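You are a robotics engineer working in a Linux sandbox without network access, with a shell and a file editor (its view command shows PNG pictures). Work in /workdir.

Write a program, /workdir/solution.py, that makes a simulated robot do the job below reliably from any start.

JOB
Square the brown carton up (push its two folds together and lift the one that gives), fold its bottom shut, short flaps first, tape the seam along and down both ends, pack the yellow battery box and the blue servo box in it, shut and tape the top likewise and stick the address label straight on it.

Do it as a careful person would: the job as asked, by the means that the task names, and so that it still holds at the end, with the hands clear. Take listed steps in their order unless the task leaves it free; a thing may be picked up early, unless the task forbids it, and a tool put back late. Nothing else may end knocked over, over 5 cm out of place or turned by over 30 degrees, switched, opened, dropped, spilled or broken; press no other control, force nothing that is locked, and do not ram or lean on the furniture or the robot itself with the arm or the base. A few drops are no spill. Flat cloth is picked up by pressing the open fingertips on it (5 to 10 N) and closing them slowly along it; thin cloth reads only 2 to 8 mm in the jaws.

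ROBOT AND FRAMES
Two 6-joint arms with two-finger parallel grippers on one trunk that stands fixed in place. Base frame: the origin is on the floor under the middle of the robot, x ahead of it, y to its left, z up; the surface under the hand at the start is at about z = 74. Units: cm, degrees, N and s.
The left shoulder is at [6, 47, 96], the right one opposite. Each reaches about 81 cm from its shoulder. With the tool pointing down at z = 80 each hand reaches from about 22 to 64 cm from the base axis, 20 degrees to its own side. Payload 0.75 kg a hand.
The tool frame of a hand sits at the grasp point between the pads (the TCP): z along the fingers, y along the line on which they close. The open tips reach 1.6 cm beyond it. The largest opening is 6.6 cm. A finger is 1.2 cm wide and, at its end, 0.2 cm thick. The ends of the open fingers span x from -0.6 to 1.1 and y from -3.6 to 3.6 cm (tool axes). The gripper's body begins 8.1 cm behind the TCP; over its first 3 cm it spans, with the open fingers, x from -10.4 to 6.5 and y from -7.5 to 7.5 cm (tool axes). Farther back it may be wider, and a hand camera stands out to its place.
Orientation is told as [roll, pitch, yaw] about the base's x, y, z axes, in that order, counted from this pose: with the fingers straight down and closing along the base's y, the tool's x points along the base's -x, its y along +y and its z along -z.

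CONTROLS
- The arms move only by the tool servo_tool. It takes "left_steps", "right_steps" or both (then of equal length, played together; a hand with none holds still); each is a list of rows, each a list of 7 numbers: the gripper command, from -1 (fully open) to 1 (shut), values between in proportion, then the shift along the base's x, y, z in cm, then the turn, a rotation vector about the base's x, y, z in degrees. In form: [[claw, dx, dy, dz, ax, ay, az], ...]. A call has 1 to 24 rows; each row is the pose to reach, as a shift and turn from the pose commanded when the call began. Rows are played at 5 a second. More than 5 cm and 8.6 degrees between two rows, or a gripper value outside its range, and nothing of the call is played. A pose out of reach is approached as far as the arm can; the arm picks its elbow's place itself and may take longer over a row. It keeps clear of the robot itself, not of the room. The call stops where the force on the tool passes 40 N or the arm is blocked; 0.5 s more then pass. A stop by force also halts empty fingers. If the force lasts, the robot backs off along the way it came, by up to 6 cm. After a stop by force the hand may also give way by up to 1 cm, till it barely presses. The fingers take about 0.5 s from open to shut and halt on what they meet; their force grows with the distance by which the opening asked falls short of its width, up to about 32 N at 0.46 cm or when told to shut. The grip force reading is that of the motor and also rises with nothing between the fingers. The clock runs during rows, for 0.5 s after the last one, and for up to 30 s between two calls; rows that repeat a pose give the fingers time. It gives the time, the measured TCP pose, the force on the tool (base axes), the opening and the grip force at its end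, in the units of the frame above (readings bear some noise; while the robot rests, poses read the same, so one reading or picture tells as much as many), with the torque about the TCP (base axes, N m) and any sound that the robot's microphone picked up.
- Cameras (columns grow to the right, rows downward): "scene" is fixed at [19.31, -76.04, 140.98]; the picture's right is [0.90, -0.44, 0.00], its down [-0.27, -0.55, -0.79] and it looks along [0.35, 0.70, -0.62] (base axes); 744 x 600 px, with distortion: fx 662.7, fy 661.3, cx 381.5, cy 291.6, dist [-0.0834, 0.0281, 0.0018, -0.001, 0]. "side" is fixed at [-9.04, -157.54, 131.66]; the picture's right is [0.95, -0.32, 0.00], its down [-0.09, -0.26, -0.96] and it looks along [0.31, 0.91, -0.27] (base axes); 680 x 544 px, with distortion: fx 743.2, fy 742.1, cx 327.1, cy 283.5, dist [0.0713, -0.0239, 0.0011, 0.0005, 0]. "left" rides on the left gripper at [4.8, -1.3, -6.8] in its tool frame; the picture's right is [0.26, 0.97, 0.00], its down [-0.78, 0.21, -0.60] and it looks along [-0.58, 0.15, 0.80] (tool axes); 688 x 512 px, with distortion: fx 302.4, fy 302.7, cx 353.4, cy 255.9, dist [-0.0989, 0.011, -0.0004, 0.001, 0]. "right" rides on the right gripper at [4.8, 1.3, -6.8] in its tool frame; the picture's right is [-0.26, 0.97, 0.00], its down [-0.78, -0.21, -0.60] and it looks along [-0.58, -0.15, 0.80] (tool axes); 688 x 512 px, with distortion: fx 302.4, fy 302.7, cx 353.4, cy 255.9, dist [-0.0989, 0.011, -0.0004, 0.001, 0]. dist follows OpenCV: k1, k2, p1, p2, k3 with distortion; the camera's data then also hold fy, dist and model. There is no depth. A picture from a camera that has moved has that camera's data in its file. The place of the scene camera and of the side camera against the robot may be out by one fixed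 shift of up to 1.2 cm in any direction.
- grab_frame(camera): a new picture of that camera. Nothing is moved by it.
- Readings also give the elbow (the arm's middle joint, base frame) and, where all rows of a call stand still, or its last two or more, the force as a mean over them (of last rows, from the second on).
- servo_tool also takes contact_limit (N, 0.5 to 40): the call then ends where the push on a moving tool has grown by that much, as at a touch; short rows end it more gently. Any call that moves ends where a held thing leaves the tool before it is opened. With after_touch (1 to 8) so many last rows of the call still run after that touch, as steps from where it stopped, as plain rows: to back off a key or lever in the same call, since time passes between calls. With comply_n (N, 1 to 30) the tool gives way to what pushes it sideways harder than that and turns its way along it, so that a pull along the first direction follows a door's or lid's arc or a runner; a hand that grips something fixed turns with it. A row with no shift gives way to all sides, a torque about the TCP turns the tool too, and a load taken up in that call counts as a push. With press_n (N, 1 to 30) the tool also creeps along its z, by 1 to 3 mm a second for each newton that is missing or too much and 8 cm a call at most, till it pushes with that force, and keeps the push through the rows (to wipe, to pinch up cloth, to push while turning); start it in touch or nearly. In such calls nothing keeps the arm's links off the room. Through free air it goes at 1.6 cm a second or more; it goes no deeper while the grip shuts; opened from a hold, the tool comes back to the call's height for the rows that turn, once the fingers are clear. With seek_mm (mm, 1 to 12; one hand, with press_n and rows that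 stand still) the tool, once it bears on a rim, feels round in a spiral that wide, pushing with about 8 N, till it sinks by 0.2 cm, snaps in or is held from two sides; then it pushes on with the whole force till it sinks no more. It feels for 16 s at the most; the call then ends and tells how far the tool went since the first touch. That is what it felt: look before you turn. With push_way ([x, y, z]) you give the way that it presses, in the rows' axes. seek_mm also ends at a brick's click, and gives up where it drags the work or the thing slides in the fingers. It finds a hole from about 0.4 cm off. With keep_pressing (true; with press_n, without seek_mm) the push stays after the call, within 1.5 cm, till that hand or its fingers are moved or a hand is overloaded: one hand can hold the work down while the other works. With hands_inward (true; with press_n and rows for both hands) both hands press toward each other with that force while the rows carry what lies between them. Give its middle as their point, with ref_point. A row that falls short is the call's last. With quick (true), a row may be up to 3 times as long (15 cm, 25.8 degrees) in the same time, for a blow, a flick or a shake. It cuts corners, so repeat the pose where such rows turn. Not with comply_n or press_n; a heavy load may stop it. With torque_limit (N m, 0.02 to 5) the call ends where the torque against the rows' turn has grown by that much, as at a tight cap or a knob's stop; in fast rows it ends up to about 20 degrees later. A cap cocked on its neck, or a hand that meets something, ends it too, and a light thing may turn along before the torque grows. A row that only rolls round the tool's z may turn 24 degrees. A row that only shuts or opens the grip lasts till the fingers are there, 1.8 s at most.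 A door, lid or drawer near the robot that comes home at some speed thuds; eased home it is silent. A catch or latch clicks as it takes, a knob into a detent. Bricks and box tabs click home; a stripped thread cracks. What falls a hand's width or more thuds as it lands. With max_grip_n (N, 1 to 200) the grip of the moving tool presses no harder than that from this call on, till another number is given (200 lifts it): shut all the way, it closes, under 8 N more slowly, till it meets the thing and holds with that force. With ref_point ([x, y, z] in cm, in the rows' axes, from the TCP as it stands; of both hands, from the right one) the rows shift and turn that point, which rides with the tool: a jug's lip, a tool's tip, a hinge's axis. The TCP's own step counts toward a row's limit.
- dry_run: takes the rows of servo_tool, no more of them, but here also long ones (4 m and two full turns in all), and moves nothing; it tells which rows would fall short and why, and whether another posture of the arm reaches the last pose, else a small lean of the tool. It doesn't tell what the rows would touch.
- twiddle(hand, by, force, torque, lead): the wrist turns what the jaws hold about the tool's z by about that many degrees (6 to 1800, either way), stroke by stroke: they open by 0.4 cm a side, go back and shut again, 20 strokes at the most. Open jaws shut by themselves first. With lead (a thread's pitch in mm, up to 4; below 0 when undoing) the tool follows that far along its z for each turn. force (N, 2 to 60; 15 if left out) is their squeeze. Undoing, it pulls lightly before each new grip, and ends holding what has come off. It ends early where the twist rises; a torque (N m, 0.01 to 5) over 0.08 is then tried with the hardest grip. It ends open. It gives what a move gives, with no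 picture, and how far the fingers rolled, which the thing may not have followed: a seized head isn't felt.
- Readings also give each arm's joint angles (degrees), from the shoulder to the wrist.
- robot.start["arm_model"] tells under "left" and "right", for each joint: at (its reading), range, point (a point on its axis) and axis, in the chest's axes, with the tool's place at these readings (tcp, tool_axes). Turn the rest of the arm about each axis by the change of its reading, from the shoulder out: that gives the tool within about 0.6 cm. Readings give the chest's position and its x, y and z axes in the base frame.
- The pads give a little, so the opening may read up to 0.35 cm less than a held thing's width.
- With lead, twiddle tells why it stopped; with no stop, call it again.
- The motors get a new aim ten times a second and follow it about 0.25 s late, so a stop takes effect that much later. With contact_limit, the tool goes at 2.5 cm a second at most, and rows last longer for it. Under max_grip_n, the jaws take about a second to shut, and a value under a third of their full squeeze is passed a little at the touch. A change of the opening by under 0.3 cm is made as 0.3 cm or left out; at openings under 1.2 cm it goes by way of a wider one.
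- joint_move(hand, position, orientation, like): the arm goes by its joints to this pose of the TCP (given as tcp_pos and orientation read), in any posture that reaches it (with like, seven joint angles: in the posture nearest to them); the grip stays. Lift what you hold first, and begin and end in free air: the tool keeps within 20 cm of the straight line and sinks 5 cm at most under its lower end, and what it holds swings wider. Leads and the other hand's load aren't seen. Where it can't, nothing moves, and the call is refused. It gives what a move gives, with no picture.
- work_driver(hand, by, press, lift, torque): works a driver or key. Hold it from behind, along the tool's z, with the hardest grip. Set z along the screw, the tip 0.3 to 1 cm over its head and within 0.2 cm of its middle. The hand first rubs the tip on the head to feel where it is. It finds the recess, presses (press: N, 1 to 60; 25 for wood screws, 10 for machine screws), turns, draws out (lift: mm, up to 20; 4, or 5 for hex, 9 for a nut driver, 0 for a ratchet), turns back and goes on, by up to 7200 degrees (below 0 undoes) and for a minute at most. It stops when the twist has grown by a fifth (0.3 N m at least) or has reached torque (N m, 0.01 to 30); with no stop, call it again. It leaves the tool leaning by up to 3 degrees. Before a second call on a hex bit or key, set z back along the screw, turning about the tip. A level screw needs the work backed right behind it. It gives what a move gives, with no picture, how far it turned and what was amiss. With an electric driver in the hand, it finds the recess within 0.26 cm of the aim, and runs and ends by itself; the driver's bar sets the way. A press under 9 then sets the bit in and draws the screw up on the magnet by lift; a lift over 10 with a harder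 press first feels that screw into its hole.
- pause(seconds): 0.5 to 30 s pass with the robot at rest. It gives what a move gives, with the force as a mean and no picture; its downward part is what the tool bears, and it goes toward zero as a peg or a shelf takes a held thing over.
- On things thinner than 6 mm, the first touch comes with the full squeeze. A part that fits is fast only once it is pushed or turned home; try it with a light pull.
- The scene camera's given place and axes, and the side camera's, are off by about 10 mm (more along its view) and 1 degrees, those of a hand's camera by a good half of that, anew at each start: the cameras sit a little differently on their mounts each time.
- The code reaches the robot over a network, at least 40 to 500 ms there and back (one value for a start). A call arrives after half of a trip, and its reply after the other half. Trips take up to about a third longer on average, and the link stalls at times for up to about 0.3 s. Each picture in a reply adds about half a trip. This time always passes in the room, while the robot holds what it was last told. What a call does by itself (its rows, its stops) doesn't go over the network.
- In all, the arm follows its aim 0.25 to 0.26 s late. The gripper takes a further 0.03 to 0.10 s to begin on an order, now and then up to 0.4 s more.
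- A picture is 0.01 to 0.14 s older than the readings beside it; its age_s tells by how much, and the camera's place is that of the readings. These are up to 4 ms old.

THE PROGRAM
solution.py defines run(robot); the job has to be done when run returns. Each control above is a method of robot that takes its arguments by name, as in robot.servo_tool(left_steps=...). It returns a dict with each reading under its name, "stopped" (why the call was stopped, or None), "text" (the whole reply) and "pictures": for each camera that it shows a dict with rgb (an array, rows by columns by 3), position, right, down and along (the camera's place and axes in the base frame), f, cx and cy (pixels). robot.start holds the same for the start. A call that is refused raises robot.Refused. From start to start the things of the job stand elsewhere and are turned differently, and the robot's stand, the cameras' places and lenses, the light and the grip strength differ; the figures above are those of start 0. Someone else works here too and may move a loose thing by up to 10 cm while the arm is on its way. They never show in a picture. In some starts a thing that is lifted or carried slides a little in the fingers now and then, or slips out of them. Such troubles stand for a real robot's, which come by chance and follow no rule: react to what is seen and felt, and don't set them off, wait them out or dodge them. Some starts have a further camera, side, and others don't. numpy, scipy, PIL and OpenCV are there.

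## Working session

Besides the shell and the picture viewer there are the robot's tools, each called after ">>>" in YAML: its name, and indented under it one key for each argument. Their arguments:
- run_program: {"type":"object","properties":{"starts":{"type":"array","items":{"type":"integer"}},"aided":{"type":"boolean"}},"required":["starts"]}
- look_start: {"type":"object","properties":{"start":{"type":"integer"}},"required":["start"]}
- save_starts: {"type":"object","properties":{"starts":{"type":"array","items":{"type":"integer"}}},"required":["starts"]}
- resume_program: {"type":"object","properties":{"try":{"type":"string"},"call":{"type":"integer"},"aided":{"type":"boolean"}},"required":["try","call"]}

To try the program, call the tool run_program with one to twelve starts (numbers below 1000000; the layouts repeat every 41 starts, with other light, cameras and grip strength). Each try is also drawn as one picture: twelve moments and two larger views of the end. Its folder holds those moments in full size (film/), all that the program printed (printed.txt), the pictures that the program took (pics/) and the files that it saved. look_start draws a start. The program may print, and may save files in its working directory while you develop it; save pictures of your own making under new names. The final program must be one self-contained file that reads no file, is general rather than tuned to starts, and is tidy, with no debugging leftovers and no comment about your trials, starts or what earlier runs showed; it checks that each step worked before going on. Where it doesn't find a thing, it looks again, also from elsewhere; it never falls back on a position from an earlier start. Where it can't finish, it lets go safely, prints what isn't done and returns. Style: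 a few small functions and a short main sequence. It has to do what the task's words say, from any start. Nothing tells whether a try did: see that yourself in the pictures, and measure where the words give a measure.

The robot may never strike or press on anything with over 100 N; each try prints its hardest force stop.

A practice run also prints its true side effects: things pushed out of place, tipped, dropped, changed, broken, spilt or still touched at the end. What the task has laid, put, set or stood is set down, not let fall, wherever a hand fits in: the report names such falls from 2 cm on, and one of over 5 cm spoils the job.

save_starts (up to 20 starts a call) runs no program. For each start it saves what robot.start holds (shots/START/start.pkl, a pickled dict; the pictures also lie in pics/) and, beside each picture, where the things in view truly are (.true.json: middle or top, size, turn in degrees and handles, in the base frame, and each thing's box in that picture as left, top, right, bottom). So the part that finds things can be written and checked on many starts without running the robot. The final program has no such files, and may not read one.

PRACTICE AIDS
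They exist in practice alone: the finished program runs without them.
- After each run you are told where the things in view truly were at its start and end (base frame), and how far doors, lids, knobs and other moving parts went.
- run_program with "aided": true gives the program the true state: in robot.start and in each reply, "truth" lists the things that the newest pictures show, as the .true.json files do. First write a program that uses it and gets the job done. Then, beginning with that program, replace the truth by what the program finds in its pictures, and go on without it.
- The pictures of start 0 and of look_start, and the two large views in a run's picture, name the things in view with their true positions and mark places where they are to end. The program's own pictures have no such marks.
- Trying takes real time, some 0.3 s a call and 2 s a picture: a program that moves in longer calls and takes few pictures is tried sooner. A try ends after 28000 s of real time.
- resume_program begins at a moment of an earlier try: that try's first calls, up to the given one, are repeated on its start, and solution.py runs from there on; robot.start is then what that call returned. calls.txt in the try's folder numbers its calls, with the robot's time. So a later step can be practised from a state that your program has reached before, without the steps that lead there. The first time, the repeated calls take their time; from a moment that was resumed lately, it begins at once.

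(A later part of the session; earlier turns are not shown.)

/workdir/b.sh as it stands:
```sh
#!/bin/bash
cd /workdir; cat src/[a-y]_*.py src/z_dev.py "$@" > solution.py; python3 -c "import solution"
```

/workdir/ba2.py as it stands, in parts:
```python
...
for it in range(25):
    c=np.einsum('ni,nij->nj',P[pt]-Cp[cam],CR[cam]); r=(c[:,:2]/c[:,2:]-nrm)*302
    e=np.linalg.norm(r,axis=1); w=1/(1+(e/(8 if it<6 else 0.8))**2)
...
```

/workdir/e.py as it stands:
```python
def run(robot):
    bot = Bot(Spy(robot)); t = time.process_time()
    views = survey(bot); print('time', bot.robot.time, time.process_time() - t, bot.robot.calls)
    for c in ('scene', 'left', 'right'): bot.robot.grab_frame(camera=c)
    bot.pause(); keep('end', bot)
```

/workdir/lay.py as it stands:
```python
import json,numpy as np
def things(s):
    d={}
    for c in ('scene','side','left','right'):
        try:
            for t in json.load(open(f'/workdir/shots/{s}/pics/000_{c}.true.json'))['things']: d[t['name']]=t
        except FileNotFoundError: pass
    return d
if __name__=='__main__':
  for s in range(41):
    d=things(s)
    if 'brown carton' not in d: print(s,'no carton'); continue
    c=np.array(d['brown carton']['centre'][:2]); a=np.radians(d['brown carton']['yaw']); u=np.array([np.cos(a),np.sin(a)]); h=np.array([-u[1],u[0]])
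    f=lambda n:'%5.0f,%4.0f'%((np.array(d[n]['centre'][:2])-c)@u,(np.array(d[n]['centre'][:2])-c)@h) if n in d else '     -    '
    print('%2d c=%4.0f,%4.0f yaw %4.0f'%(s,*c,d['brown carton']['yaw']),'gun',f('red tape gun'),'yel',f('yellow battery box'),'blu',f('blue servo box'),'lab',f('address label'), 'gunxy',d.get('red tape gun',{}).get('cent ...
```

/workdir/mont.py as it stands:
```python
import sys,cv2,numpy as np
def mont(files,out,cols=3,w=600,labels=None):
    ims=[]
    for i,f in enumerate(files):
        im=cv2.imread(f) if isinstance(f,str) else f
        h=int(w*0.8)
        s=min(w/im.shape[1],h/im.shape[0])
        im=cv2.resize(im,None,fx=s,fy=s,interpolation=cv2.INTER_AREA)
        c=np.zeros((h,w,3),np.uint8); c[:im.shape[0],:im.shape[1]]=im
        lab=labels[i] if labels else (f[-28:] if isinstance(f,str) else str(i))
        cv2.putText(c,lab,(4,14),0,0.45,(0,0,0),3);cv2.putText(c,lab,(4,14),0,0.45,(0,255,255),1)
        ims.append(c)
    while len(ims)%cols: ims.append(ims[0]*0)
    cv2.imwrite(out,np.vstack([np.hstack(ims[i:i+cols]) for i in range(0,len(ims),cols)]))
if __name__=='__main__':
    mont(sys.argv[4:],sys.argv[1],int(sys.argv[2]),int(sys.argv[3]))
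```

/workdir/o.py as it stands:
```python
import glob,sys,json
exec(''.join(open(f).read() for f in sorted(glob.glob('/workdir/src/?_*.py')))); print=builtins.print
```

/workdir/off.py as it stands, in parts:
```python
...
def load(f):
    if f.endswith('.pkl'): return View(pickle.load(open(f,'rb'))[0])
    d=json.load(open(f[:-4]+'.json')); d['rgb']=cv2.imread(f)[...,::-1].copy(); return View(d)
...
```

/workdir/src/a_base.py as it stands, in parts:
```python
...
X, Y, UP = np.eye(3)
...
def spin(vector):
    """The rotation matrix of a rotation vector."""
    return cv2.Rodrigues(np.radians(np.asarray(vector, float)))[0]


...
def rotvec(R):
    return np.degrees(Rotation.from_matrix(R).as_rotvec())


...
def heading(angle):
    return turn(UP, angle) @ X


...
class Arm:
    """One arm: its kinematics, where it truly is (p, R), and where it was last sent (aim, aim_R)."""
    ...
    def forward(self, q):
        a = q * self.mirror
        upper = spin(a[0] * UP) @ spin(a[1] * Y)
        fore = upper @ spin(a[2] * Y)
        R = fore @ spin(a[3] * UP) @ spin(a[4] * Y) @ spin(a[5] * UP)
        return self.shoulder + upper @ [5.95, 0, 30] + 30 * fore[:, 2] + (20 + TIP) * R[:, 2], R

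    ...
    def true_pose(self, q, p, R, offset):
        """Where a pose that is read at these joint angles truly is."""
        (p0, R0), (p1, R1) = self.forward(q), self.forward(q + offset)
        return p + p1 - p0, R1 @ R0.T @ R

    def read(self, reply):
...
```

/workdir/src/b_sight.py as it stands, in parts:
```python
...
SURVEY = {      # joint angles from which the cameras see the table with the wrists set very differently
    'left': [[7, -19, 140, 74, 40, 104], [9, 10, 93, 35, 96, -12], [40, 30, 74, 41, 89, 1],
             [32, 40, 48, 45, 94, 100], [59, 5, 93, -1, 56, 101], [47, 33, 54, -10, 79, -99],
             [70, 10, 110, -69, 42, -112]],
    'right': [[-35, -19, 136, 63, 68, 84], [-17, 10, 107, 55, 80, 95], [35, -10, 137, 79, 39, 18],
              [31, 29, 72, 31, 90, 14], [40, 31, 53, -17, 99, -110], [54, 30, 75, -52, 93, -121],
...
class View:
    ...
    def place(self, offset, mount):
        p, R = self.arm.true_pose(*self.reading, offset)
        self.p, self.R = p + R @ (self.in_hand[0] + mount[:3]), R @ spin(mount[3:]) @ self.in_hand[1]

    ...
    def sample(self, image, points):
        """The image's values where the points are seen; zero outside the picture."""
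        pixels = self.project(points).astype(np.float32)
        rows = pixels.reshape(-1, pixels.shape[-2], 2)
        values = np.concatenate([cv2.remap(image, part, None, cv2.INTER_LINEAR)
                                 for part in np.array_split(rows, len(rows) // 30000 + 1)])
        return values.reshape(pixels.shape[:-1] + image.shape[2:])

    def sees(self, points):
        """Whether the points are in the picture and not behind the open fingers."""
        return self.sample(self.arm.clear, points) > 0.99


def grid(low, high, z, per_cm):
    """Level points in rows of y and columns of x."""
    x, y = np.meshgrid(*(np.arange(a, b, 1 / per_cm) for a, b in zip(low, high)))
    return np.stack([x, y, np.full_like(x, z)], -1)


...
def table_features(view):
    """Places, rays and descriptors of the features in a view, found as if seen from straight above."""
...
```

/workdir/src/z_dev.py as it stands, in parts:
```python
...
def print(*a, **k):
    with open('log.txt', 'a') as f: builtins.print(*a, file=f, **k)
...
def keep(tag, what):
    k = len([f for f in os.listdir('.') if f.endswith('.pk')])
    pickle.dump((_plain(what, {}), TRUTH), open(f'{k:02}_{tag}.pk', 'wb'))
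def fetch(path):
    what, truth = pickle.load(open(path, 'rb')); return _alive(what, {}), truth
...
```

```bash
cd /workdir; tail -n 20 runs/075*/log.txt; cat > t.py <<'EOF'
exec(open('/workdir/o.py').read())
def surveyed(d):
    views,_=fetch(glob.glob(d+'/*_survey.pk')[0]); bot,T=fetch(sorted(glob.glob(d+'/*_end.pk'))[0])
    for v in views:
        a=bot.L if v.arm.side=='left' else bot.R; v.arm.offset,v.arm.mount=a.offset,a.mount; v.place(a.offset,a.mount)
    return views,T
if __name__=='__main__':
  ims=[]
  for d in sorted(glob.glob('runs/075*')):
    views,T=surveyed(d)
    P=grid([20,-62],[70,32],74.8,9); S=np.zeros(P.shape); W=np.zeros(P.shape[:2])
    for v in views:
        w=v.sees(P)*((v.p[2]-75)/np.linalg.norm(P-v.p,axis=-1))**8; S+=v.sample(v.rgb,P)*w[...,None]; W+=w
    im=(S/np.maximum(W,1e-6)[...,None]).astype(np.uint8)[...,::-1].copy()
    t=T['brown carton']; u=heading(t['yaw']); h=np.cross(UP,u)
    for a,b in ((-10.2,-4.55),(-10.2,4.55),(24,4.55),(24,-4.55),(4,11.6),(4,-11.6),(24,11.6),(24,-11.6)):
        p=np.array(t['centre'])+a*u+b*h; cv2.circle(im,(int((p[0]-20)*9),int((p[1]+62)*9)),2,(255,0,0),-1)
    ims.append(im[::-1])
  cv2.imwrite('v/a.png',np.hstack(ims))
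EOF
python3 t.py
```

```text
==> runs/075_start13/log.txt <==
CAL 2312 [290 323 370 401 337 327 541 272 285 290 362 300 223 303] 0.04487255863180968 [-0.22 -0.03  0.4   2.61  3.26] [[ 1.33  0.32  0.25 -4.4   0.48  0.39  0.41 -0.43 -0.89 -0.14  0.14 -0.06]
 [ 0.49  0.41 -0.36 -0.95  1.46  1.74 -0.38 -0.14  1.1   0.09 -0.4   0.06]]
time 183.3 16.844767673 63

==> runs/075_start16/log.txt <==
CAL 2917 [332 286 481 593 531 549 573 191 279 412 530 480 255 342] 0.03827456465255196 [-0.04  0.69  2.78  3.4   3.56] [[-0.5   0.04  0.08 -0.91  1.41  2.94 -0.77  0.45  1.17 -0.29  0.17 -0.1 ]
 [ 1.47  0.4  -0.54 -1.05 -2.16 -1.38 -0.43 -0.19 -0.29 -0.59 -0.94  0.02]]
time 165.5 12.741795407 62

==> runs/075_start21/log.txt <==
CAL 2970 [388 379 416 614 446 293 599 310 362 385 517 504 300 427] 0.04177675040777354 [-0.22  0.    1.06  2.8   3.42] [[ 1.09  0.24  0.   -2.09 -1.5  -1.44  0.47  0.14 -0.36  0.41  0.42  0.2 ]
 [ 0.25  0.05  0.26 -1.35 -0.44  2.09 -0.28 -0.23  0.39  0.19 -0.25  0.06]]
time 171.8 16.616539573 63

==> runs/075_start28/log.txt <==
CAL 2454 [209 231 483 500 467 356 550 339 298 394 363 315 108 295] 0.050045468484735685 [-0.47 -0.23  0.39  1.15  3.2 ] [[-0.95  0.27 -0.08  2.79  0.54 -2.39 -0.23  0.16 -0.02  0.23 -0.28  0.17]
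 [-1.83  0.05  0.42  4.46 -0.44 -1.64 -1.05 -0.04  1.16  0.43  0.43 -0.03]]
time 164.7 12.329944121 62
```

View /workdir/v/a.png

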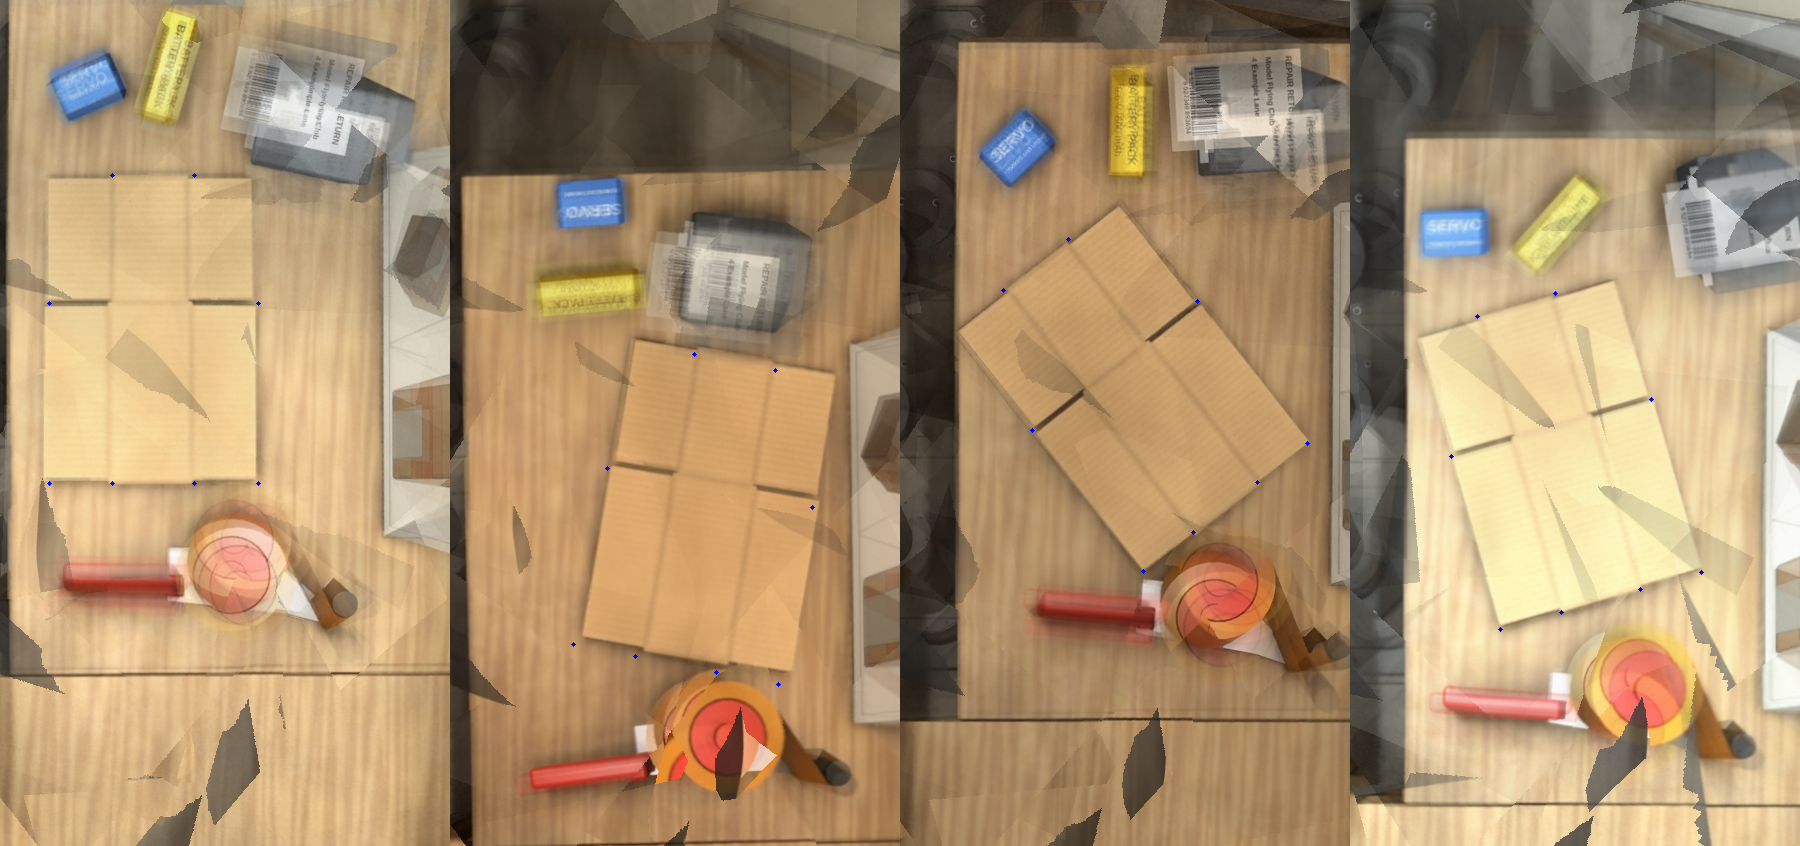

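```bash
cd /workdir && cat > t2.py <<'EOF'
exec(open('/workdir/t.py').read().split("if __name__")[0])
from scipy.sparse import coo_matrix
from scipy.sparse.csgraph import connected_components
def freeba(d):
    views,T=surveyed(d); F=[table_features(v) for v in views]; o=np.cumsum([0]+[len(f[0]) for f in F]); A=[];B=[]
    for (i,a),(j,b) in itertools.combinations(enumerate(F),2):
        pr=np.array([(m.queryIdx,m.trainIdx) for m,n in cv2.BFMatcher().knnMatch(a[2],b[2],k=2) if m.distance<0.85*n.distance],int).reshape(-1,2)
        wa=a[1][pr[:,0]]@views[i].R.T; wb=b[1][pr[:,1]]@views[j].R.T; sa=wa[:,:2]/wa[:,2:]; sb=wb[:,:2]/wb[:,2:]
        gap=views[i].p[:2]+sa*(74-views[i].p[2])-views[j].p[:2]-sb*(74-views[j].p[2]); par=sa-sb; sz=np.linalg.norm(par,axis=1)
        miss=(gap[:,0]*par[:,1]-gap[:,1]*par[:,0])/sz; h=-(gap*par).sum(1)/sz**2
        ok=(abs(miss)<0.3)&(h>-0.6-.2/sz)&(h<12); A+=list(o[i]+pr[ok,0]); B+=list(o[j]+pr[ok,1])
    n,lab=connected_components(coo_matrix((np.ones(len(A)),(A,B)),shape=(o[-1],o[-1])),directed=False)
    cam=np.concatenate([np.full(len(f[0]),i) for i,f in enumerate(F)]); nrm=np.concatenate([f[1] for f in F])[:,:2]; W=np.concatenate([f[0] for f in F])
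    idx=np.where(np.bincount(lab)[lab]>=3)[0]; _,pt=np.unique(lab[idx],return_inverse=True); cam=cam[idx]; nrm=nrm[idx]; W=W[idx]
    NP=pt.max()+1; P=np.array([W[pt==k].mean(0) for k in range(NP)]); Cp=np.array([v.p for v in views]); CR=np.array([v.R for v in views]); N=len(views)
    for it in range(25):
        c=np.einsum('ni,nij->nj',P[pt]-Cp[cam],CR[cam]); r=(c[:,:2]/c[:,2:]-nrm)*302
        e=np.linalg.norm(r,axis=1); w=1/(1+(e/(20 if it<4 else 2 if it<8 else 0.6))**2)
        Jc=np.zeros((len(c),2,3)); Jc[:,0,0]=Jc[:,1,1]=302/c[:,2]; Jc[:,:,2]=-302*c[:,:2]/c[:,2:]**2
        JP=Jc@CR[cam].transpose(0,2,1); dd=P[pt]-Cp[cam]; J=np.concatenate([-JP,np.cross(JP,dd[:,None,:])],2)*(it>3)
        rows=np.repeat(np.arange(2*len(c)),9); cols=np.concatenate([6*cam[:,None]+np.arange(6),6*N+3*pt[:,None]+np.arange(3)],1); cols=np.repeat(cols,2,0).ravel()
        M=coo_matrix(((np.concatenate([J,JP],2)*np.sqrt(w)[:,None,None]).ravel(),(rows,cols))).tocsr()
        import scipy.sparse as sp, scipy.sparse.linalg as sl
        H=M.T@M+sp.diags(np.concatenate([np.tile([1,1,1,100,100,100],N),np.tile([1e-2,1e-2,1e-2],NP)])); x=-sl.spsolve(H.tocsc(),M.T@(r*np.sqrt(w)[:,None]).ravel())
        for i in range(N): Cp[i]+=x[6*i:6*i+3]; CR[i]=spin(np.degrees(x[6*i+3:6*i+6]))@CR[i]
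        P+=x[6*N:].reshape(-1,3)
    print(d,NP,len(cam),np.median(e),np.bincount(cam,e<1))
    good=np.bincount(pt,e<1)>=3
    return views,T,Cp,CR,P[good]
out={d:freeba(d) for d in sorted(glob.glob('runs/075*'))}
pickle.dump({d:v[2:] for d,v in out.items()},open('v/free.pk','wb'))
import matplotlib; matplotlib.use('Agg'); import matplotlib.pyplot as plt
f,ax=plt.subplots(4,2,figsize=(14,10))
for k,(d,(views,T,Cp,CR,P)) in enumerate(out.items()):
    ax[k,0].plot(P[:,1],P[:,2],'.',ms=2); ax[k,1].plot(P[:,0],P[:,2],'.',ms=2)
    for a in ax[k]: a.set_ylim(72,83); a.grid()
plt.tight_layout(); plt.savefig('v/a.png',dpi=80)
EOF
python3 t2.py
```

```text
runs/075_start13 834 3331 0.31258700804875406 [215. 195. 199. 247. 182. 184. 287. 132. 127. 174. 186. 128.  87. 147.]
runs/075_start16 1035 4562 0.26502747825915784 [178. 227. 384. 358. 403. 356. 396. 105. 153. 215. 333. 257. 109. 157.]
runs/075_start21 890 3726 0.2881972761859076 [227. 199. 170. 301. 213. 132. 276. 160. 173. 232. 265. 253. 124. 200.]
runs/075_start28 698 3011 0.2839358145666972 [141. 137. 230. 269. 274. 205. 306. 113. 109. 182. 148. 123.  44. 105.]Traceback (most recent call last):
  File "/workdir/t2.py", line 32, in <module>
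    import matplotlib; matplotlib.use('Agg'); import matplotlib.pyplot as plt
    ^^^^^^^^^^^^^^^^^
ModuleNotFoundError: No module named 'matplotlib'
```

```bash
cd /workdir && cat > t3.py <<'EOF'
exec(open('/workdir/t.py').read().split("if __name__")[0])
FR=pickle.load(open('v/free.pk','rb')); ims=[]
for d,(Cp,CR,P) in FR.items():
    views,T=surveyed(d); cen=np.array([40,-10,74.])
    for v in views:
        v.arm=views[0].arm if v.arm.side=='left' else views[-1].arm
    def poses(x):
        out=[]
        for v in views:
            y=x[7:22] if v.arm.side=='left' else x[22:37]; v.place(y[:6],y[6:12]); out.append((v.p+y[12:15],v.R))
        return out
    def res(x,sig):
        G=spin(x[3:6]); out=[]
        for (p,R),cp,cR in zip(poses(x),Cp,CR): out+=[(cen+x[:3]+(1+x[6]/100)*G@(cp-cen)-p)/.07,rotvec(G@cR@R.T)/.12]
        return np.concatenate(out+[x/sig])
    for name,sb in (('nobase',1e-3),('base',1.)):
        sig=np.r_[[9,9,9,9,9,9,30],np.tile([1,1,1,3,3,3,.7,.7,.9,.5,.5,.5,sb,sb,sb],2)]
        r=least_squares(res,np.zeros(37),args=(sig,),loss='soft_l1'); x=r.x; e=r.fun[:84].reshape(-1,2,3)
        print(d[-7:],name,'rms',np.sqrt((e[:,0]**2).mean(0))*.07,np.sqrt((e[:,1]**2).mean(0))*.12,'g',x[:7],'\n   L',x[7:22],'\n   R',x[22:])
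        if name=='nobase':
            Q=cen+x[:3]+(1+x[6]/100)*(P-cen)@spin(x[3:6]).T; im=np.full((220,1500,3),255,np.uint8)
            for z in range(73,83): cv2.line(im,(0,(83-z)*20),(1500,(83-z)*20),(200,200,200) if z!=74 else (0,0,255))
            for p in Q:
                cv2.circle(im,(int((p[1]+60)*10),int((83-p[2])*20)),1,(0,0,0),-1); cv2.circle(im,(int(950+(p[0]-18)*10),int((83-p[2])*20)),1,(200,0,0),-1)
            ims.append(im)
cv2.imwrite('v/a.png',np.vstack(ims))
EOF
python3 t3.py
```

```text
start13 nobase rms [0.04 0.07 0.04] [0.13 0.09 0.05] g [-0.09 -0.03 -0.21  0.01  0.18 -0.02  0.18] 
   L [ 1.42  0.57  0.21 -4.5   0.48  0.56  0.5  -0.47 -0.91 -0.16  0.01  0.   -0.   -0.    0.  ] 
   R [ 0.47  0.54 -0.28 -0.94  1.47  1.82 -0.35 -0.17  1.08 -0.06 -0.47  0.05  0.    0.   -0.  ]
start13 base rms [0.04 0.05 0.05] [0.12 0.08 0.05] g [-0.04  0.08 -0.09  0.03  0.12  0.14 -0.16] 
   L [ 1.18  0.51  0.25 -4.54  0.5   0.49  0.46 -0.46 -0.86 -0.19  0.01 -0.   -0.16 -0.15  0.06] 
   R [ 0.57  0.39 -0.19 -0.94  1.49  1.78 -0.36 -0.18  1.07 -0.02 -0.46  0.05  0.16  0.15 -0.06]
start16 nobase rms [0.04 0.05 0.02] [0.06 0.05 0.04] g [ 0.07 -0.1   0.12 -0.01 -0.16 -0.06  0.13] 
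   L [-0.49 -0.08 -0.01 -0.88  1.41  2.99 -0.73  0.44  1.17 -0.27  0.14 -0.08  0.   -0.    0.  ] 
   R [ 1.34  0.12 -0.38 -1.07 -2.15 -1.3  -0.43 -0.18 -0.33 -0.61 -0.89 -0.03 -0.    0.   -0.  ]
start16 base rms [0.02 0.03 0.02] [0.06 0.04 0.03] g [-0.01 -0.38  0.19  0.06 -0.2  -0.62 -0.15] 
   L [-0.03 -0.06  0.02 -0.93  1.4   2.91 -0.78  0.45  1.25 -0.31  0.15 -0.07  0.41 -0.12  0.13] 
   R [ 0.74 -0.04 -0.3  -1.04 -2.11 -1.3  -0.43 -0.18 -0.35 -0.57 -0.88 -0.04 -0.41  0.12 -0.14]
start21 nobase rms [0.05 0.04 0.05] [0.13 0.1  0.05] g [ 0.08  0.09 -0.21 -0.03  0.12  0.1   0.1 ] 
   L [ 0.87  0.42 -0.09 -2.01 -1.46 -1.59  0.44  0.13 -0.26  0.36  0.39  0.02 -0.   -0.    0.  ] 
   R [ 0.42  0.5  -0.07 -1.46 -0.49  2.13 -0.25 -0.27  0.37  0.07 -0.25  0.06  0.    0.   -0.  ]
start21 base rms [0.03 0.03 0.05] [0.13 0.09 0.04] g [ 0.13  0.19 -0.1  -0.    0.06  0.18 -0.2 ] 
   L [ 0.65  0.3   0.02 -2.05 -1.44 -1.71  0.41  0.13 -0.25  0.32  0.42  0.02 -0.1  -0.16  0.02] 
   R [ 0.45  0.38 -0.   -1.46 -0.48  2.1  -0.28 -0.27  0.39  0.1  -0.22  0.06  0.1   0.16 -0.02]
start28 nobase rms [0.12 0.08 0.05] [0.3  0.13 0.1 ] g [ 0.18  0.15  0.47  0.02 -0.4   0.05 -0.17] 
   L [-1.15 -0.4   0.07  2.83  0.71 -2.75 -0.32  0.2   0.02  0.19 -0.22  0.08 -0.    0.    0.  ] 
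   R [-1.68 -0.46  0.43  4.29 -0.58 -1.79 -0.99 -0.04  1.21  0.42  0.41 -0.04  0.   -0.   -0.  ]
start28 base rms [0.07 0.04 0.05] [0.28 0.11 0.07] g [ 0.08  0.14  0.14  0.01 -0.23  0.14  0.61] 
   L [-1.01 -0.07 -0.09  2.91  0.59 -2.6  -0.23  0.19 -0.02  0.25 -0.24  0.06 -0.04  0.39  0.03] 
   R [-1.39 -0.2   0.28  4.33 -0.61 -1.63 -0.94 -0.04  1.17  0.32  0.35 -0.04  0.04 -0.39 -0.04]
```

View /workdir/v/a.png

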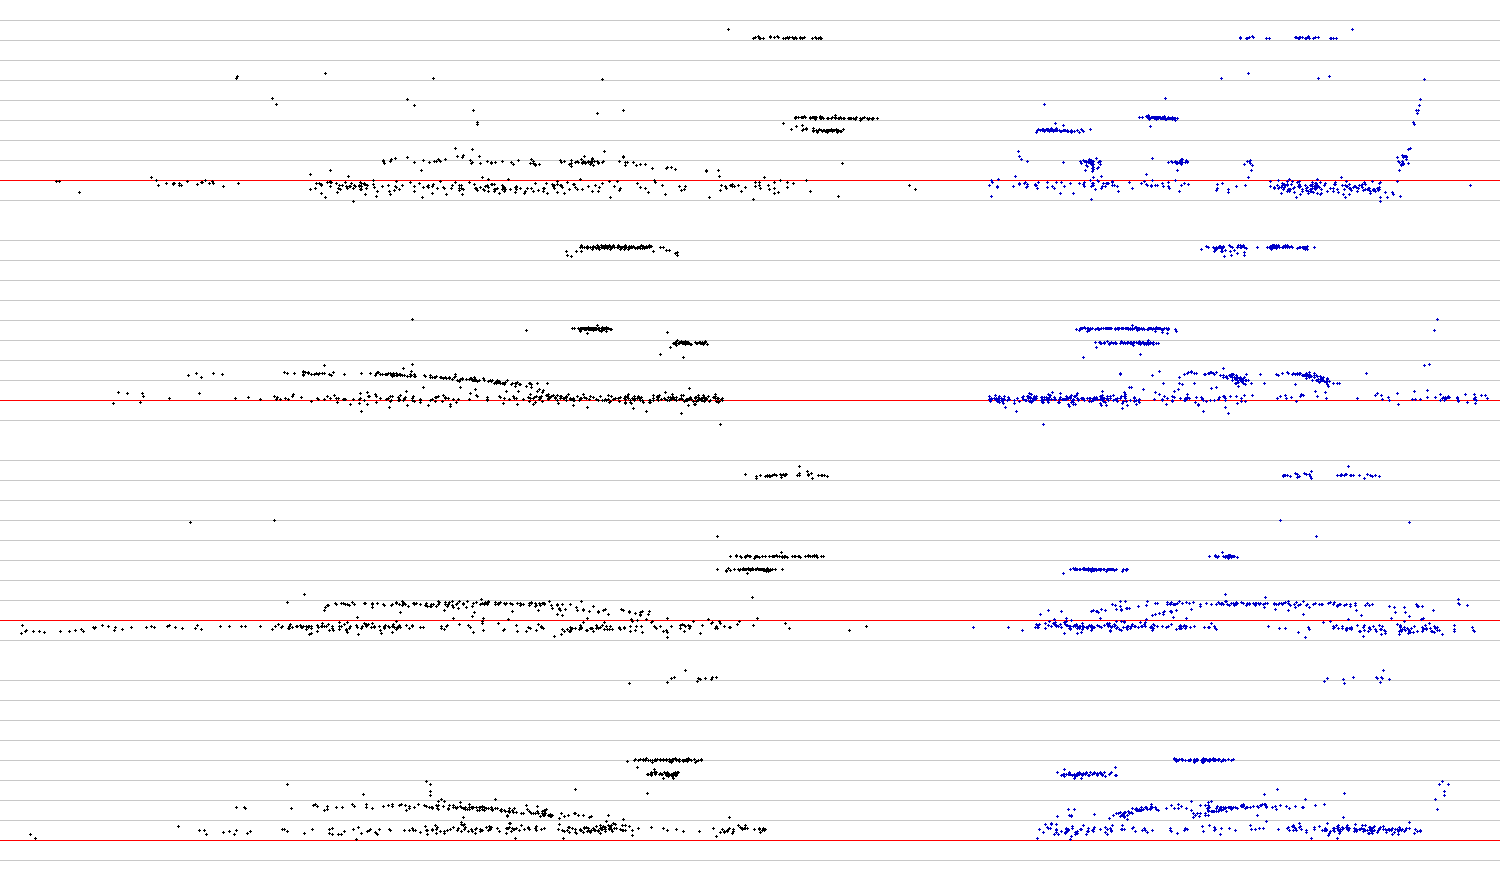

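```bash
cd /workdir && cat > t4.py <<'EOF'
exec(open('/workdir/t.py').read().split("if __name__")[0])
FR=pickle.load(open('v/free.pk','rb'))
def grav(a,q):
    p,R=a.forward(q); com=p-13*R[:,2]-1.0*R[:,0]; out=[]
    for k in range(6):
        p1,R1=a.forward(q+np.eye(6)[k]*.01); out.append(-((p1-13*R1[:,2]-1.0*R1[:,0])-com)[2]/.01*57.3/[1,50,30,10,10,1][k])
    return np.array(out)
for d,(Cp,CR,P) in FR.items():
    views,T=surveyed(d); cen=np.array([40,-10,74.]); GQ=[grav(v.arm,v.reading[0]) for v in views]; Q0={s:np.mean(SURVEY[s],0) for s in SURVEY}
    def poses(x,name):
        out=[]
        for v,g in zip(views,GQ):
            y=x[7:25] if v.arm.side=='left' else x[25:43]; q=v.reading[0]
            off=y[:6]+{'gain':y[12:]*(q-Q0[v.arm.side])/50,'grav':y[12:]*g,'sign':y[12:]*np.sign(g)}.get(name,0)
            p,R=v.arm.true_pose(*v.reading,off)
            if name=='sep': p=v.arm.true_pose(*v.reading,off+y[12:])[0]
            out.append((p+R@(v.in_hand[0]+y[6:9]),R@spin(y[9:12])@v.in_hand[1]))
        return out
    def res(x,sig,name):
        G=spin(x[3:6]); out=[]
        for (p,R),cp,cR in zip(poses(x,name),Cp,CR): out+=[(cen+x[:3]+(1+x[6]/100)*G@(cp-cen)-p)/.07,rotvec(G@cR@R.T)/.12]
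        return np.concatenate(out+[x/sig])
    for name in ('none','sep','gain','grav','sign'):
        sig=np.r_[[9,9,9,9,9,9,30],np.tile([1,1,1,3,3,3,.7,.7,.9,.5,.5,.5]+[2]*6,2)]
        r=least_squares(res,np.zeros(43),args=(sig,name),loss='soft_l1'); x=r.x; e=r.fun[:84].reshape(-1,2,3)
        print(d[-7:],name,round(r.cost,1),'rms',np.sqrt((e[:,0]**2).mean(0))*.07,np.sqrt((e[:,1]**2).mean(0))*.12,'L',x[7:13],x[19:25],'R',x[25:31],x[37:])
        if name=='none' and d[-2:] in ('28',): print((e*np.array([.07,.12])[:,None]).reshape(-1,6))
EOF
python3 t4.py
```

```text
start13 none 23.5 rms [0.04 0.07 0.04] [0.13 0.09 0.05] L [ 1.42  0.57  0.21 -4.5   0.48  0.56] [ 0. -0.  0.  0. -0. -0.] R [ 0.47  0.54 -0.28 -0.94  1.47  1.82] [0. 0. 0. 0. 0. 0.]
start13 sep 19.0 rms [0.05 0.06 0.05] [0.09 0.07 0.04] L [ 1.12  0.33  0.33 -4.66  0.54  0.3 ] [ 0.29 -0.06 -0.07  0.4  -0.27  0.  ] R [ 0.33  0.09 -0.04 -1.02  1.48  1.74] [ 0.1   0.31 -0.21  0.15  0.03  0.  ]
start13 gain 19.6 rms [0.04 0.06 0.04] [0.11 0.08 0.04] L [ 1.42  0.67  0.18 -4.51  0.48  0.52] [ 0.02  0.02  0.06 -0.08 -0.08 -0.01] R [ 0.41  0.55 -0.25 -0.95  1.47  1.78] [ 0.07  0.36  0.25 -0.05 -0.04 -0.03]
start13 grav 20.2 rms [0.04 0.07 0.04] [0.11 0.07 0.06] L [ 1.45  0.69 -0.05 -4.46  0.47  0.54] [ 0.   -0.08  0.26  0.15  0.14  0.11] R [ 0.46  0.32 -0.15 -0.93  1.33  1.82] [-0.    0.25 -0.03  0.36 -0.36  0.08]
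start13 sign 21.1 rms [0.05 0.07 0.04] [0.11 0.09 0.05] L [ 1.43  0.12  0.05 -4.48  0.49  0.56] [0.   0.47 0.19 0.05 0.04 0.02] R [ 0.49  0.11 -0.05 -0.92  0.99  1.85] [-0.    0.45 -0.2   0.15 -0.43  0.07]
start16 none 13.5 rms [0.04 0.05 0.02] [0.06 0.05 0.04] L [-0.49 -0.08 -0.01 -0.88  1.41  2.99] [-0.  0. -0.  0. -0. -0.] R [ 1.34  0.12 -0.38 -1.07 -2.15 -1.3 ] [0. 0. 0. 0. 0. 0.]
start16 sep 11.4 rms [0.03 0.04 0.02] [0.06 0.04 0.03] L [-0.54 -0.07 -0.04 -0.9   1.41  2.92] [ 0.12 -0.1   0.04 -0.02 -0.09 -0.  ] R [ 1.15 -0.12 -0.2  -1.11 -2.12 -1.38] [ 0.21  0.22 -0.08  0.09 -0.03  0.  ]
start16 gain 10.3 rms [0.02 0.04 0.02] [0.04 0.05 0.03] L [-0.5  -0.05 -0.05 -0.88  1.43  2.97] [ 0.04  0.16  0.14  0.   -0.04 -0.01] R [ 1.29  0.08 -0.42 -1.09 -2.07 -1.31] [ 0.09  0.32  0.23 -0.04  0.13  0.01]
start16 grav 12.1 rms [0.04 0.05 0.02] [0.05 0.04 0.04] L [-0.47 -0.02  0.26 -0.86  1.41  2.98] [ 0.   -0.02 -0.28 -0.02  0.04  0.04] R [ 1.32 -0.05 -0.29 -1.06 -2.24 -1.28] [ 0.    0.19 -0.01  0.15 -0.34 -0.04]
start16 sign 12.8 rms [0.04 0.05 0.02] [0.06 0.05 0.04] L [-0.49 -0.01 -0.   -0.87  1.4   2.99] [-0.   -0.05 -0.    0.01  0.    0.  ] R [ 1.33  0.03 -0.07 -1.05 -1.53 -1.28] [ 0.    0.1  -0.29  0.08  0.64 -0.01]
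start21 none 19.7 rms [0.05 0.04 0.05] [0.13 0.1  0.05] L [ 0.87  0.42 -0.09 -2.01 -1.46 -1.59] [-0. -0.  0. -0.  0. -0.] R [ 0.42  0.5  -0.07 -1.46 -0.49  2.13] [0. 0. 0. 0. 0. 0.]
start21 sep 14.2 rms [0.03 0.04 0.05] [0.1  0.07 0.04] L [ 0.88  0.1   0.07 -1.98 -1.43 -1.62] [ 0.02  0.17  0.06 -0.19 -0.25  0.  ] R [ 0.05  0.26  0.14 -1.62 -0.48  1.91] [ 0.44  0.22 -0.21  0.23  0.03 -0.  ]
start21 gain 12.4 rms [0.02 0.03 0.03] [0.1  0.08 0.05] L [ 0.77  0.45 -0.05 -2.06 -1.51 -1.69] [-0.07  0.24  0.14 -0.16  0.13  0.  ] R [ 0.42  0.67 -0.31 -1.42 -0.4   2.1 ] [ 0.06  0.2   0.36 -0.02  0.24 -0.01]
start21 grav 15.4 rms [0.05 0.05 0.03] [0.11 0.05 0.05] L [ 0.83  0.22  0.85 -1.94 -1.49 -1.64] [ 0.    0.19 -0.83  0.37  0.39  0.07] R [ 0.45  0.71 -0.49 -1.44 -0.51  2.13] [-0.   -0.17  0.39  0.05 -0.1   0.02]
start21 sign 16.0 rms [0.05 0.04 0.05] [0.1  0.07 0.05] L [ 0.84  0.09 -0.   -1.98 -1.49 -1.64] [ 0.    0.35 -0.    0.16  0.04  0.04] R [ 0.43  0.11 -0.01 -1.44 -0.36  2.13] [ 0.    0.45 -0.04  0.06  0.16  0.05]
start28 none 48.2 rms [0.12 0.08 0.05] [0.3  0.13 0.1 ] L [-1.15 -0.4   0.07  2.83  0.71 -2.75] [ 0. -0. -0. -0. -0. -0.] R [-1.68 -0.46  0.43  4.29 -0.58 -1.79] [0. 0. 0. 0. 0. 0.]
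[[ 0.21 -0.04  0.09 -0.04  0.17 -0.09]
 [ 0.05 -0.03 -0.07 -0.12  0.04  0.01]
 [-0.07  0.16 -0.03 -0.   -0.01  0.08]
 [-0.04  0.09 -0.06 -0.02  0.07  0.05]
 [ 0.04  0.02  0.07 -0.03 -0.06 -0.04]
 [-0.03  0.06 -0.02 -0.02  0.04 -0.04]
 [-0.03  0.06  0.06 -0.04 -0.07 -0.22]
 [ 0.04  0.04 -0.01  0.78 -0.26  0.06]
 [ 0.1  -0.05 -0.03  0.74  0.19  0.07]
 [-0.01 -0.12 -0.01  0.01 -0.11 -0.11]
 [-0.06 -0.14  0.    0.08 -0.09 -0.05]
 [-0.16 -0.06 -0.05 -0.02 -0.08 -0.01]
 [-0.05 -0.04  0.03 -0.29 -0.22  0.01]
 [ 0.3   0.05  0.1   0.13  0.14  0.19]]
start28 sep 36.8 rms [0.14 0.05 0.06] [0.15 0.11 0.08] L [-0.48  0.04  0.02  3.11  0.52 -2.4 ] [-0.5   0.09 -0.01 -0.52  0.33  0.  ] R [-1.61  0.17  0.21  4.54 -0.59 -1.59] [-0.15  0.22  0.38 -0.32  0.58 -0.  ]
start28 gain 37.6 rms [0.07 0.06 0.06] [0.21 0.16 0.05] L [-1.03 -0.44  0.26  2.87  0.45 -2.71] [-0.29 -0.49 -0.47  0.15 -0.08 -0.02] R [-1.59 -0.51  0.43  4.32 -0.53 -1.72] [-0.09 -0.42 -0.35  0.24  0.06  0.05]
start28 grav 37.9 rms [0.11 0.08 0.04] [0.13 0.18 0.06] L [-1.16 -0.54  0.74  2.77  0.72 -2.72] [ 0.    0.08 -0.68 -0.26  0.06 -0.04] R [-1.71 -0.25  0.47  4.27 -0.63 -1.79] [-0.   -0.19 -0.16 -0.87 -1.1  -0.26]
start28 sign 42.0 rms [0.12 0.08 0.05] [0.13 0.2  0.07] L [-1.14 -0.09  0.01  2.82  0.7  -2.69] [-0.   -0.35  0.04 -0.06 -0.01 -0.02] R [-1.71 -0.09  0.07  4.29 -0.29 -1.81] [ 0.   -0.35  0.3  -0.45  0.13 -0.14]
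```

```bash
cd /workdir
cat > t5.py <<'EOF'
exec(open('/workdir/o.py').read())
from lay import things
rows=[]
for s in range(43):
  for c in ('right','left'):
    d=json.load(open(f'shots/{s}/pics/000_{c}.json')); im=cv2.imread(f'shots/{s}/pics/000_{c}.png')[...,::-1].astype(np.float32)
    T={t['name']:t for t in json.load(open(f'shots/{s}/pics/000_{c}.true.json'))['things']}
    L=np.log(cv2.GaussianBlur(im,(0,0),1)+8); rg=L[...,0]-L[...,1]; gb=L[...,1]-L[...,2]
    wood=(rg>0.03)&(gb>0.12)&(im.mean(2)>70); w=np.median(im[wood],0); out=[s,c,w,np.median(rg[wood]).round(2),np.median(gb[wood]).round(2)]
    for n,key in (('yellow battery box',gb-2*np.abs(rg)),('blue servo box',-rg-gb),('red tape gun',rg-gb)):
        if n in T:
            b=[k for k in T[n] if 'box' in k][0]; l,t,r,bo=map(int,T[n][b]); m=np.zeros(rg.shape,bool); m[max(t,0):bo,max(l,0):r]=1; m&=im.max(2)>60
            if m.sum()>300: m&=key>np.percentile(key[m],80); out+=[n[:3],np.array([np.median(rg[m]),np.median(gb[m])])]
    if c=='right' and s<30: print(*out)
EOF
python3 t5.py
```

```text
0 right [192. 159. 115.] 0.17 0.32 yel [0.09 1.13]
1 right [191. 157. 113.] 0.19 0.32 yel [0.27 1.42] blu [-0.44 -0.53] red [1.04 0.25]
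2 right [229. 183. 130.] 0.2 0.33 yel [0.3  1.41] blu [-0.43 -0.36]
3 right [178. 152. 111.] 0.16 0.3 yel [0.08 1.1 ] blu [-0.57 -0.5 ]
4 right [221. 196. 151.] 0.11 0.26 yel [0.18 1.31] blu [-0.46 -0.3 ]Traceback (most recent call last):
  File "/workdir/t5.py", line 12, in <module>
    b=[k for k in T[n] if 'box' in k][0]; l,t,r,bo=map(int,T[n][b]); m=np.zeros(rg.shape,bool); m[max(t,0):bo,max(l,0):r]=1; m&=im.max(2)>60
      ~~~~~~~~~~~~~~~~~~~~~~~~~~~~~~~^^^
IndexError: list index out of range
```

```bash
cd /workdir && sed -i "s/if n in T:/if n in T and any('box' in k for k in T[n]):/" t5.py && python3 t5.py | cut -c1-120 | sed -n '6,30p'; python3 -c "
import json
for t in json.load(open('/workdir/shots/1/pics/000_right.true.json'))['things']: print({k:v for k,v in t.items() if 'box' not in k})" | cut -c1-330; python3 mont.py v/a.png 4 450 $(ls runs/075_start28/pics/*.png | head -20 | tail -16 | sed -n '1,16p')
```

```text
5 right [201. 154. 107.] 0.25 0.35 yel [0.33 1.34] red [0.99 0.19]
6 right [181. 148. 110.] 0.19 0.29 yel [0.25 1.34] blu [-0.55 -0.5 ] red [1.02 0.22]
7 right [205. 175. 137.] 0.15 0.24 yel [0.21 1.29] blu [-0.47 -0.4 ]
8 right [218. 197. 150.] 0.1 0.25 yel [-0.    0.54] blu [-0.58 -0.45]
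9 right [201. 164. 118.] 0.19 0.32 yel [0.02 0.03] red [0.88 0.13]
10 right [202. 168. 122.] 0.18 0.32 yel [0.13 0.93] blu [-0.47 -0.44]
11 right [216. 184. 141.] 0.15 0.26 yel [0.22 1.36] blu [-0.45 -0.53]
12 right [215. 187. 146.] 0.14 0.25 yel [0.19 1.12] blu [-0.42 -0.31]
13 right [214. 178. 131.] 0.18 0.3 yel [0.25 1.33] blu [-0.46 -0.48]
14 right [203. 177. 137.] 0.14 0.26 yel [0.08 1.19] blu [-0.51 -0.55]
15 right [186. 158. 118.] 0.15 0.29 yel [0.07 1.34] blu [-0.62 -0.52]
16 right [203. 155. 107.] 0.26 0.35 red [0.87 0.2 ]
17 right [207. 168. 118.] 0.19 0.34 yel [0.26 1.44] blu [0.   0.03] red [0.8  0.17]
18 right [198. 168. 128.] 0.16 0.27 yel [0.23 1.35] blu [-0.5  -0.42]
19 right [199. 164. 122.] 0.19 0.29 yel [0.13 1.12] blu [-0.49 -0.41] red [0.85 0.14]
20 right [199. 161. 119.] 0.2 0.32 yel [0.17 1.16]
21 right [161. 129.  90.] 0.22 0.34 yel [0.15 1.22] blu [-0.55 -0.49]
22 right [214. 175. 121.] 0.19 0.37 yel [0.13 1.  ] blu [-0.49 -0.38]
23 right [196. 167. 123.] 0.16 0.29 yel [0.07 1.01] blu [-0.54 -0.47]
24 right [200. 169. 126.] 0.16 0.28 yel [0.05 0.9 ] blu [-0.55 -0.5 ]
25 right [192. 161. 116.] 0.16 0.32 yel [0.23 1.34] blu [0.03 0.08]
26 right [180. 154. 113.] 0.15 0.3 yel [0.12 1.17] blu [-0.53 -0.47]
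27 right [165. 138. 102.] 0.17 0.29 blu [-0.53 -0.5 ]
28 right [238. 208. 160.] 0.12 0.25 yel [0.08 0.82] blu [-0.45 -0.54]
29 right [187. 151. 111.] 0.2 0.3 yel [0.17 1.26] blu [0.2  0.29] red [0.97 0.13]
{'name': 'brown carton', 'centre': [44.4, 2.7, 74.2], 'size': [20.0, 9.1, 0.4], 'yaw': -99.0, 'tilt': 0, 'foot_top_z': [74.0, 74.3]}
{'name': 'yellow battery box', 'centre': [45.4, 21.2, 75.7], 'size': [11.0, 3.5, 3.5], 'yaw': 25.0, 'tilt': 0, 'foot_top_z': [74.0, 77.5]}
{'name': 'brown carton inside', 'top': [40.5, 3.3, 81.3], 'size': [18.8, 12.8], 'yaw': -99.0}
{'name': 'blue servo box', 'centre': [33.7, 26.7, 75.4], 'size': [7.0, 4.8, 2.8], 'yaw': 150.0, 'tilt': 0, 'foot_top_z': [74.0, 76.8]}
{'name': 'address label', 'centre': [59.0, 22.5, 81.5], 'size': [7.6, 11.4, 0.0], 'yaw': -81.0, 'tilt': 0, 'foot_top_z': [81.4, 81.6]}
{'name': 'brown carton back bottom flap', 'centre': [34.1, -9.8, 75.1], 'handles': [[30.9, -12.5, 75.1]], 'moves': 'turns', 'axis': [-0.16, -0.99, 0.0], 'pivot': [37.6, -10.4, 75.1], 'now': 0.0, 'shut_open': [90.0, 0.0]}
{'name': 'brown carton front bottom flap', 'centre': [36.4, 4.0, 74.2], 'handles': [[34.3, 7.6, 74.2]], 'moves': 'turns', 'axis': [0.16, 0.99, 0.0], 'pivot': [39.9, 3.4, 74.2], 'now': 0.0, 'shut_open': [90.0, 0.0]}
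{'name': 'brown carton back wall', 'centre': [42.1, -11.1, 75.1], 'moves': 'turns', 'axis': [-0.99, 0.16, 0.0], 'pivot': [40.5, -21.0, 74.9], 'now': 178.0, 'shut_open': [90.0, 0.0]}
{'name': 'brown carton left bottom flap', 'centre': [37.3, 6.9, 74.8], 'handles': [[34.2, 5.2, 74.9]], 'moves': 'turns', 'axis': [-0.16, -0.99, 0.03], 'pivot': [40.8, 6.3, 74.8], 'now': 0.0, 'shut_open': [90.0, 0.0]}
{'name': 'brown carton left wall', 'centre': [44.9, 5.6, 74.8], 'moves': 'turns', 'axis': [-0.99, 0.16, 0.0], 'pivot': [43.8, -1.3, 74.9], 'now': 2.0, 'shut_open': [90.0, 0.0]}
{'name': 'brown carton back top flap', 'centre': [50.2, -12.5, 75.1], 'handles': [[52.9, -12.9, 75.1]], 'moves': 'turns', 'axis': [0.16, 0.99, 0.0], 'pivot': [46.6, -11.9, 75.1], 'now': 0.0, 'shut_open': [90.0, 0.0]}
{'name': 'brown carton front top flap', 'centre': [52.5, 1.3, 74.2], 'handles': [[55.1, 0.9, 74.2]], 'moves': 'turns', 'axis': [-0.16, -0.99, 0.0], 'pivot': [48.9, 1.9, 74.2], 'now': 0.0, 'shut_open': [90.0, 0.0]}
{'name': 'brown carton left top flap', 'centre': [52.6, 4.4, 74.8], 'handles': [[55.3, 3.9, 74.8]], 'moves': 'turns', 'axis': [0.16, 0.99, -0.03], 'pivot': [49.0, 5.0, 74.8], 'now': 0.0, 'shut_open': [90.0, 0.0]}
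{'name': 'red tape gun', 'centre': [51.0, -29.2, 76.9], 'size': [30.7, 12.5, 5.8], 'yaw': -1.0, 'tilt': 0, 'foot_top_z': [74.0, 79.8], 'handles': [[41.6, -30.8, 76.9]]}
{'name': 'label feeder', 'centre': [61.6, 22.9, 77.7], 'size': [12.0, 11.8, 7.5], 'yaw': -81.0, 'tilt': 0, 'foot_top_z': [74.0, 81.5]}
```

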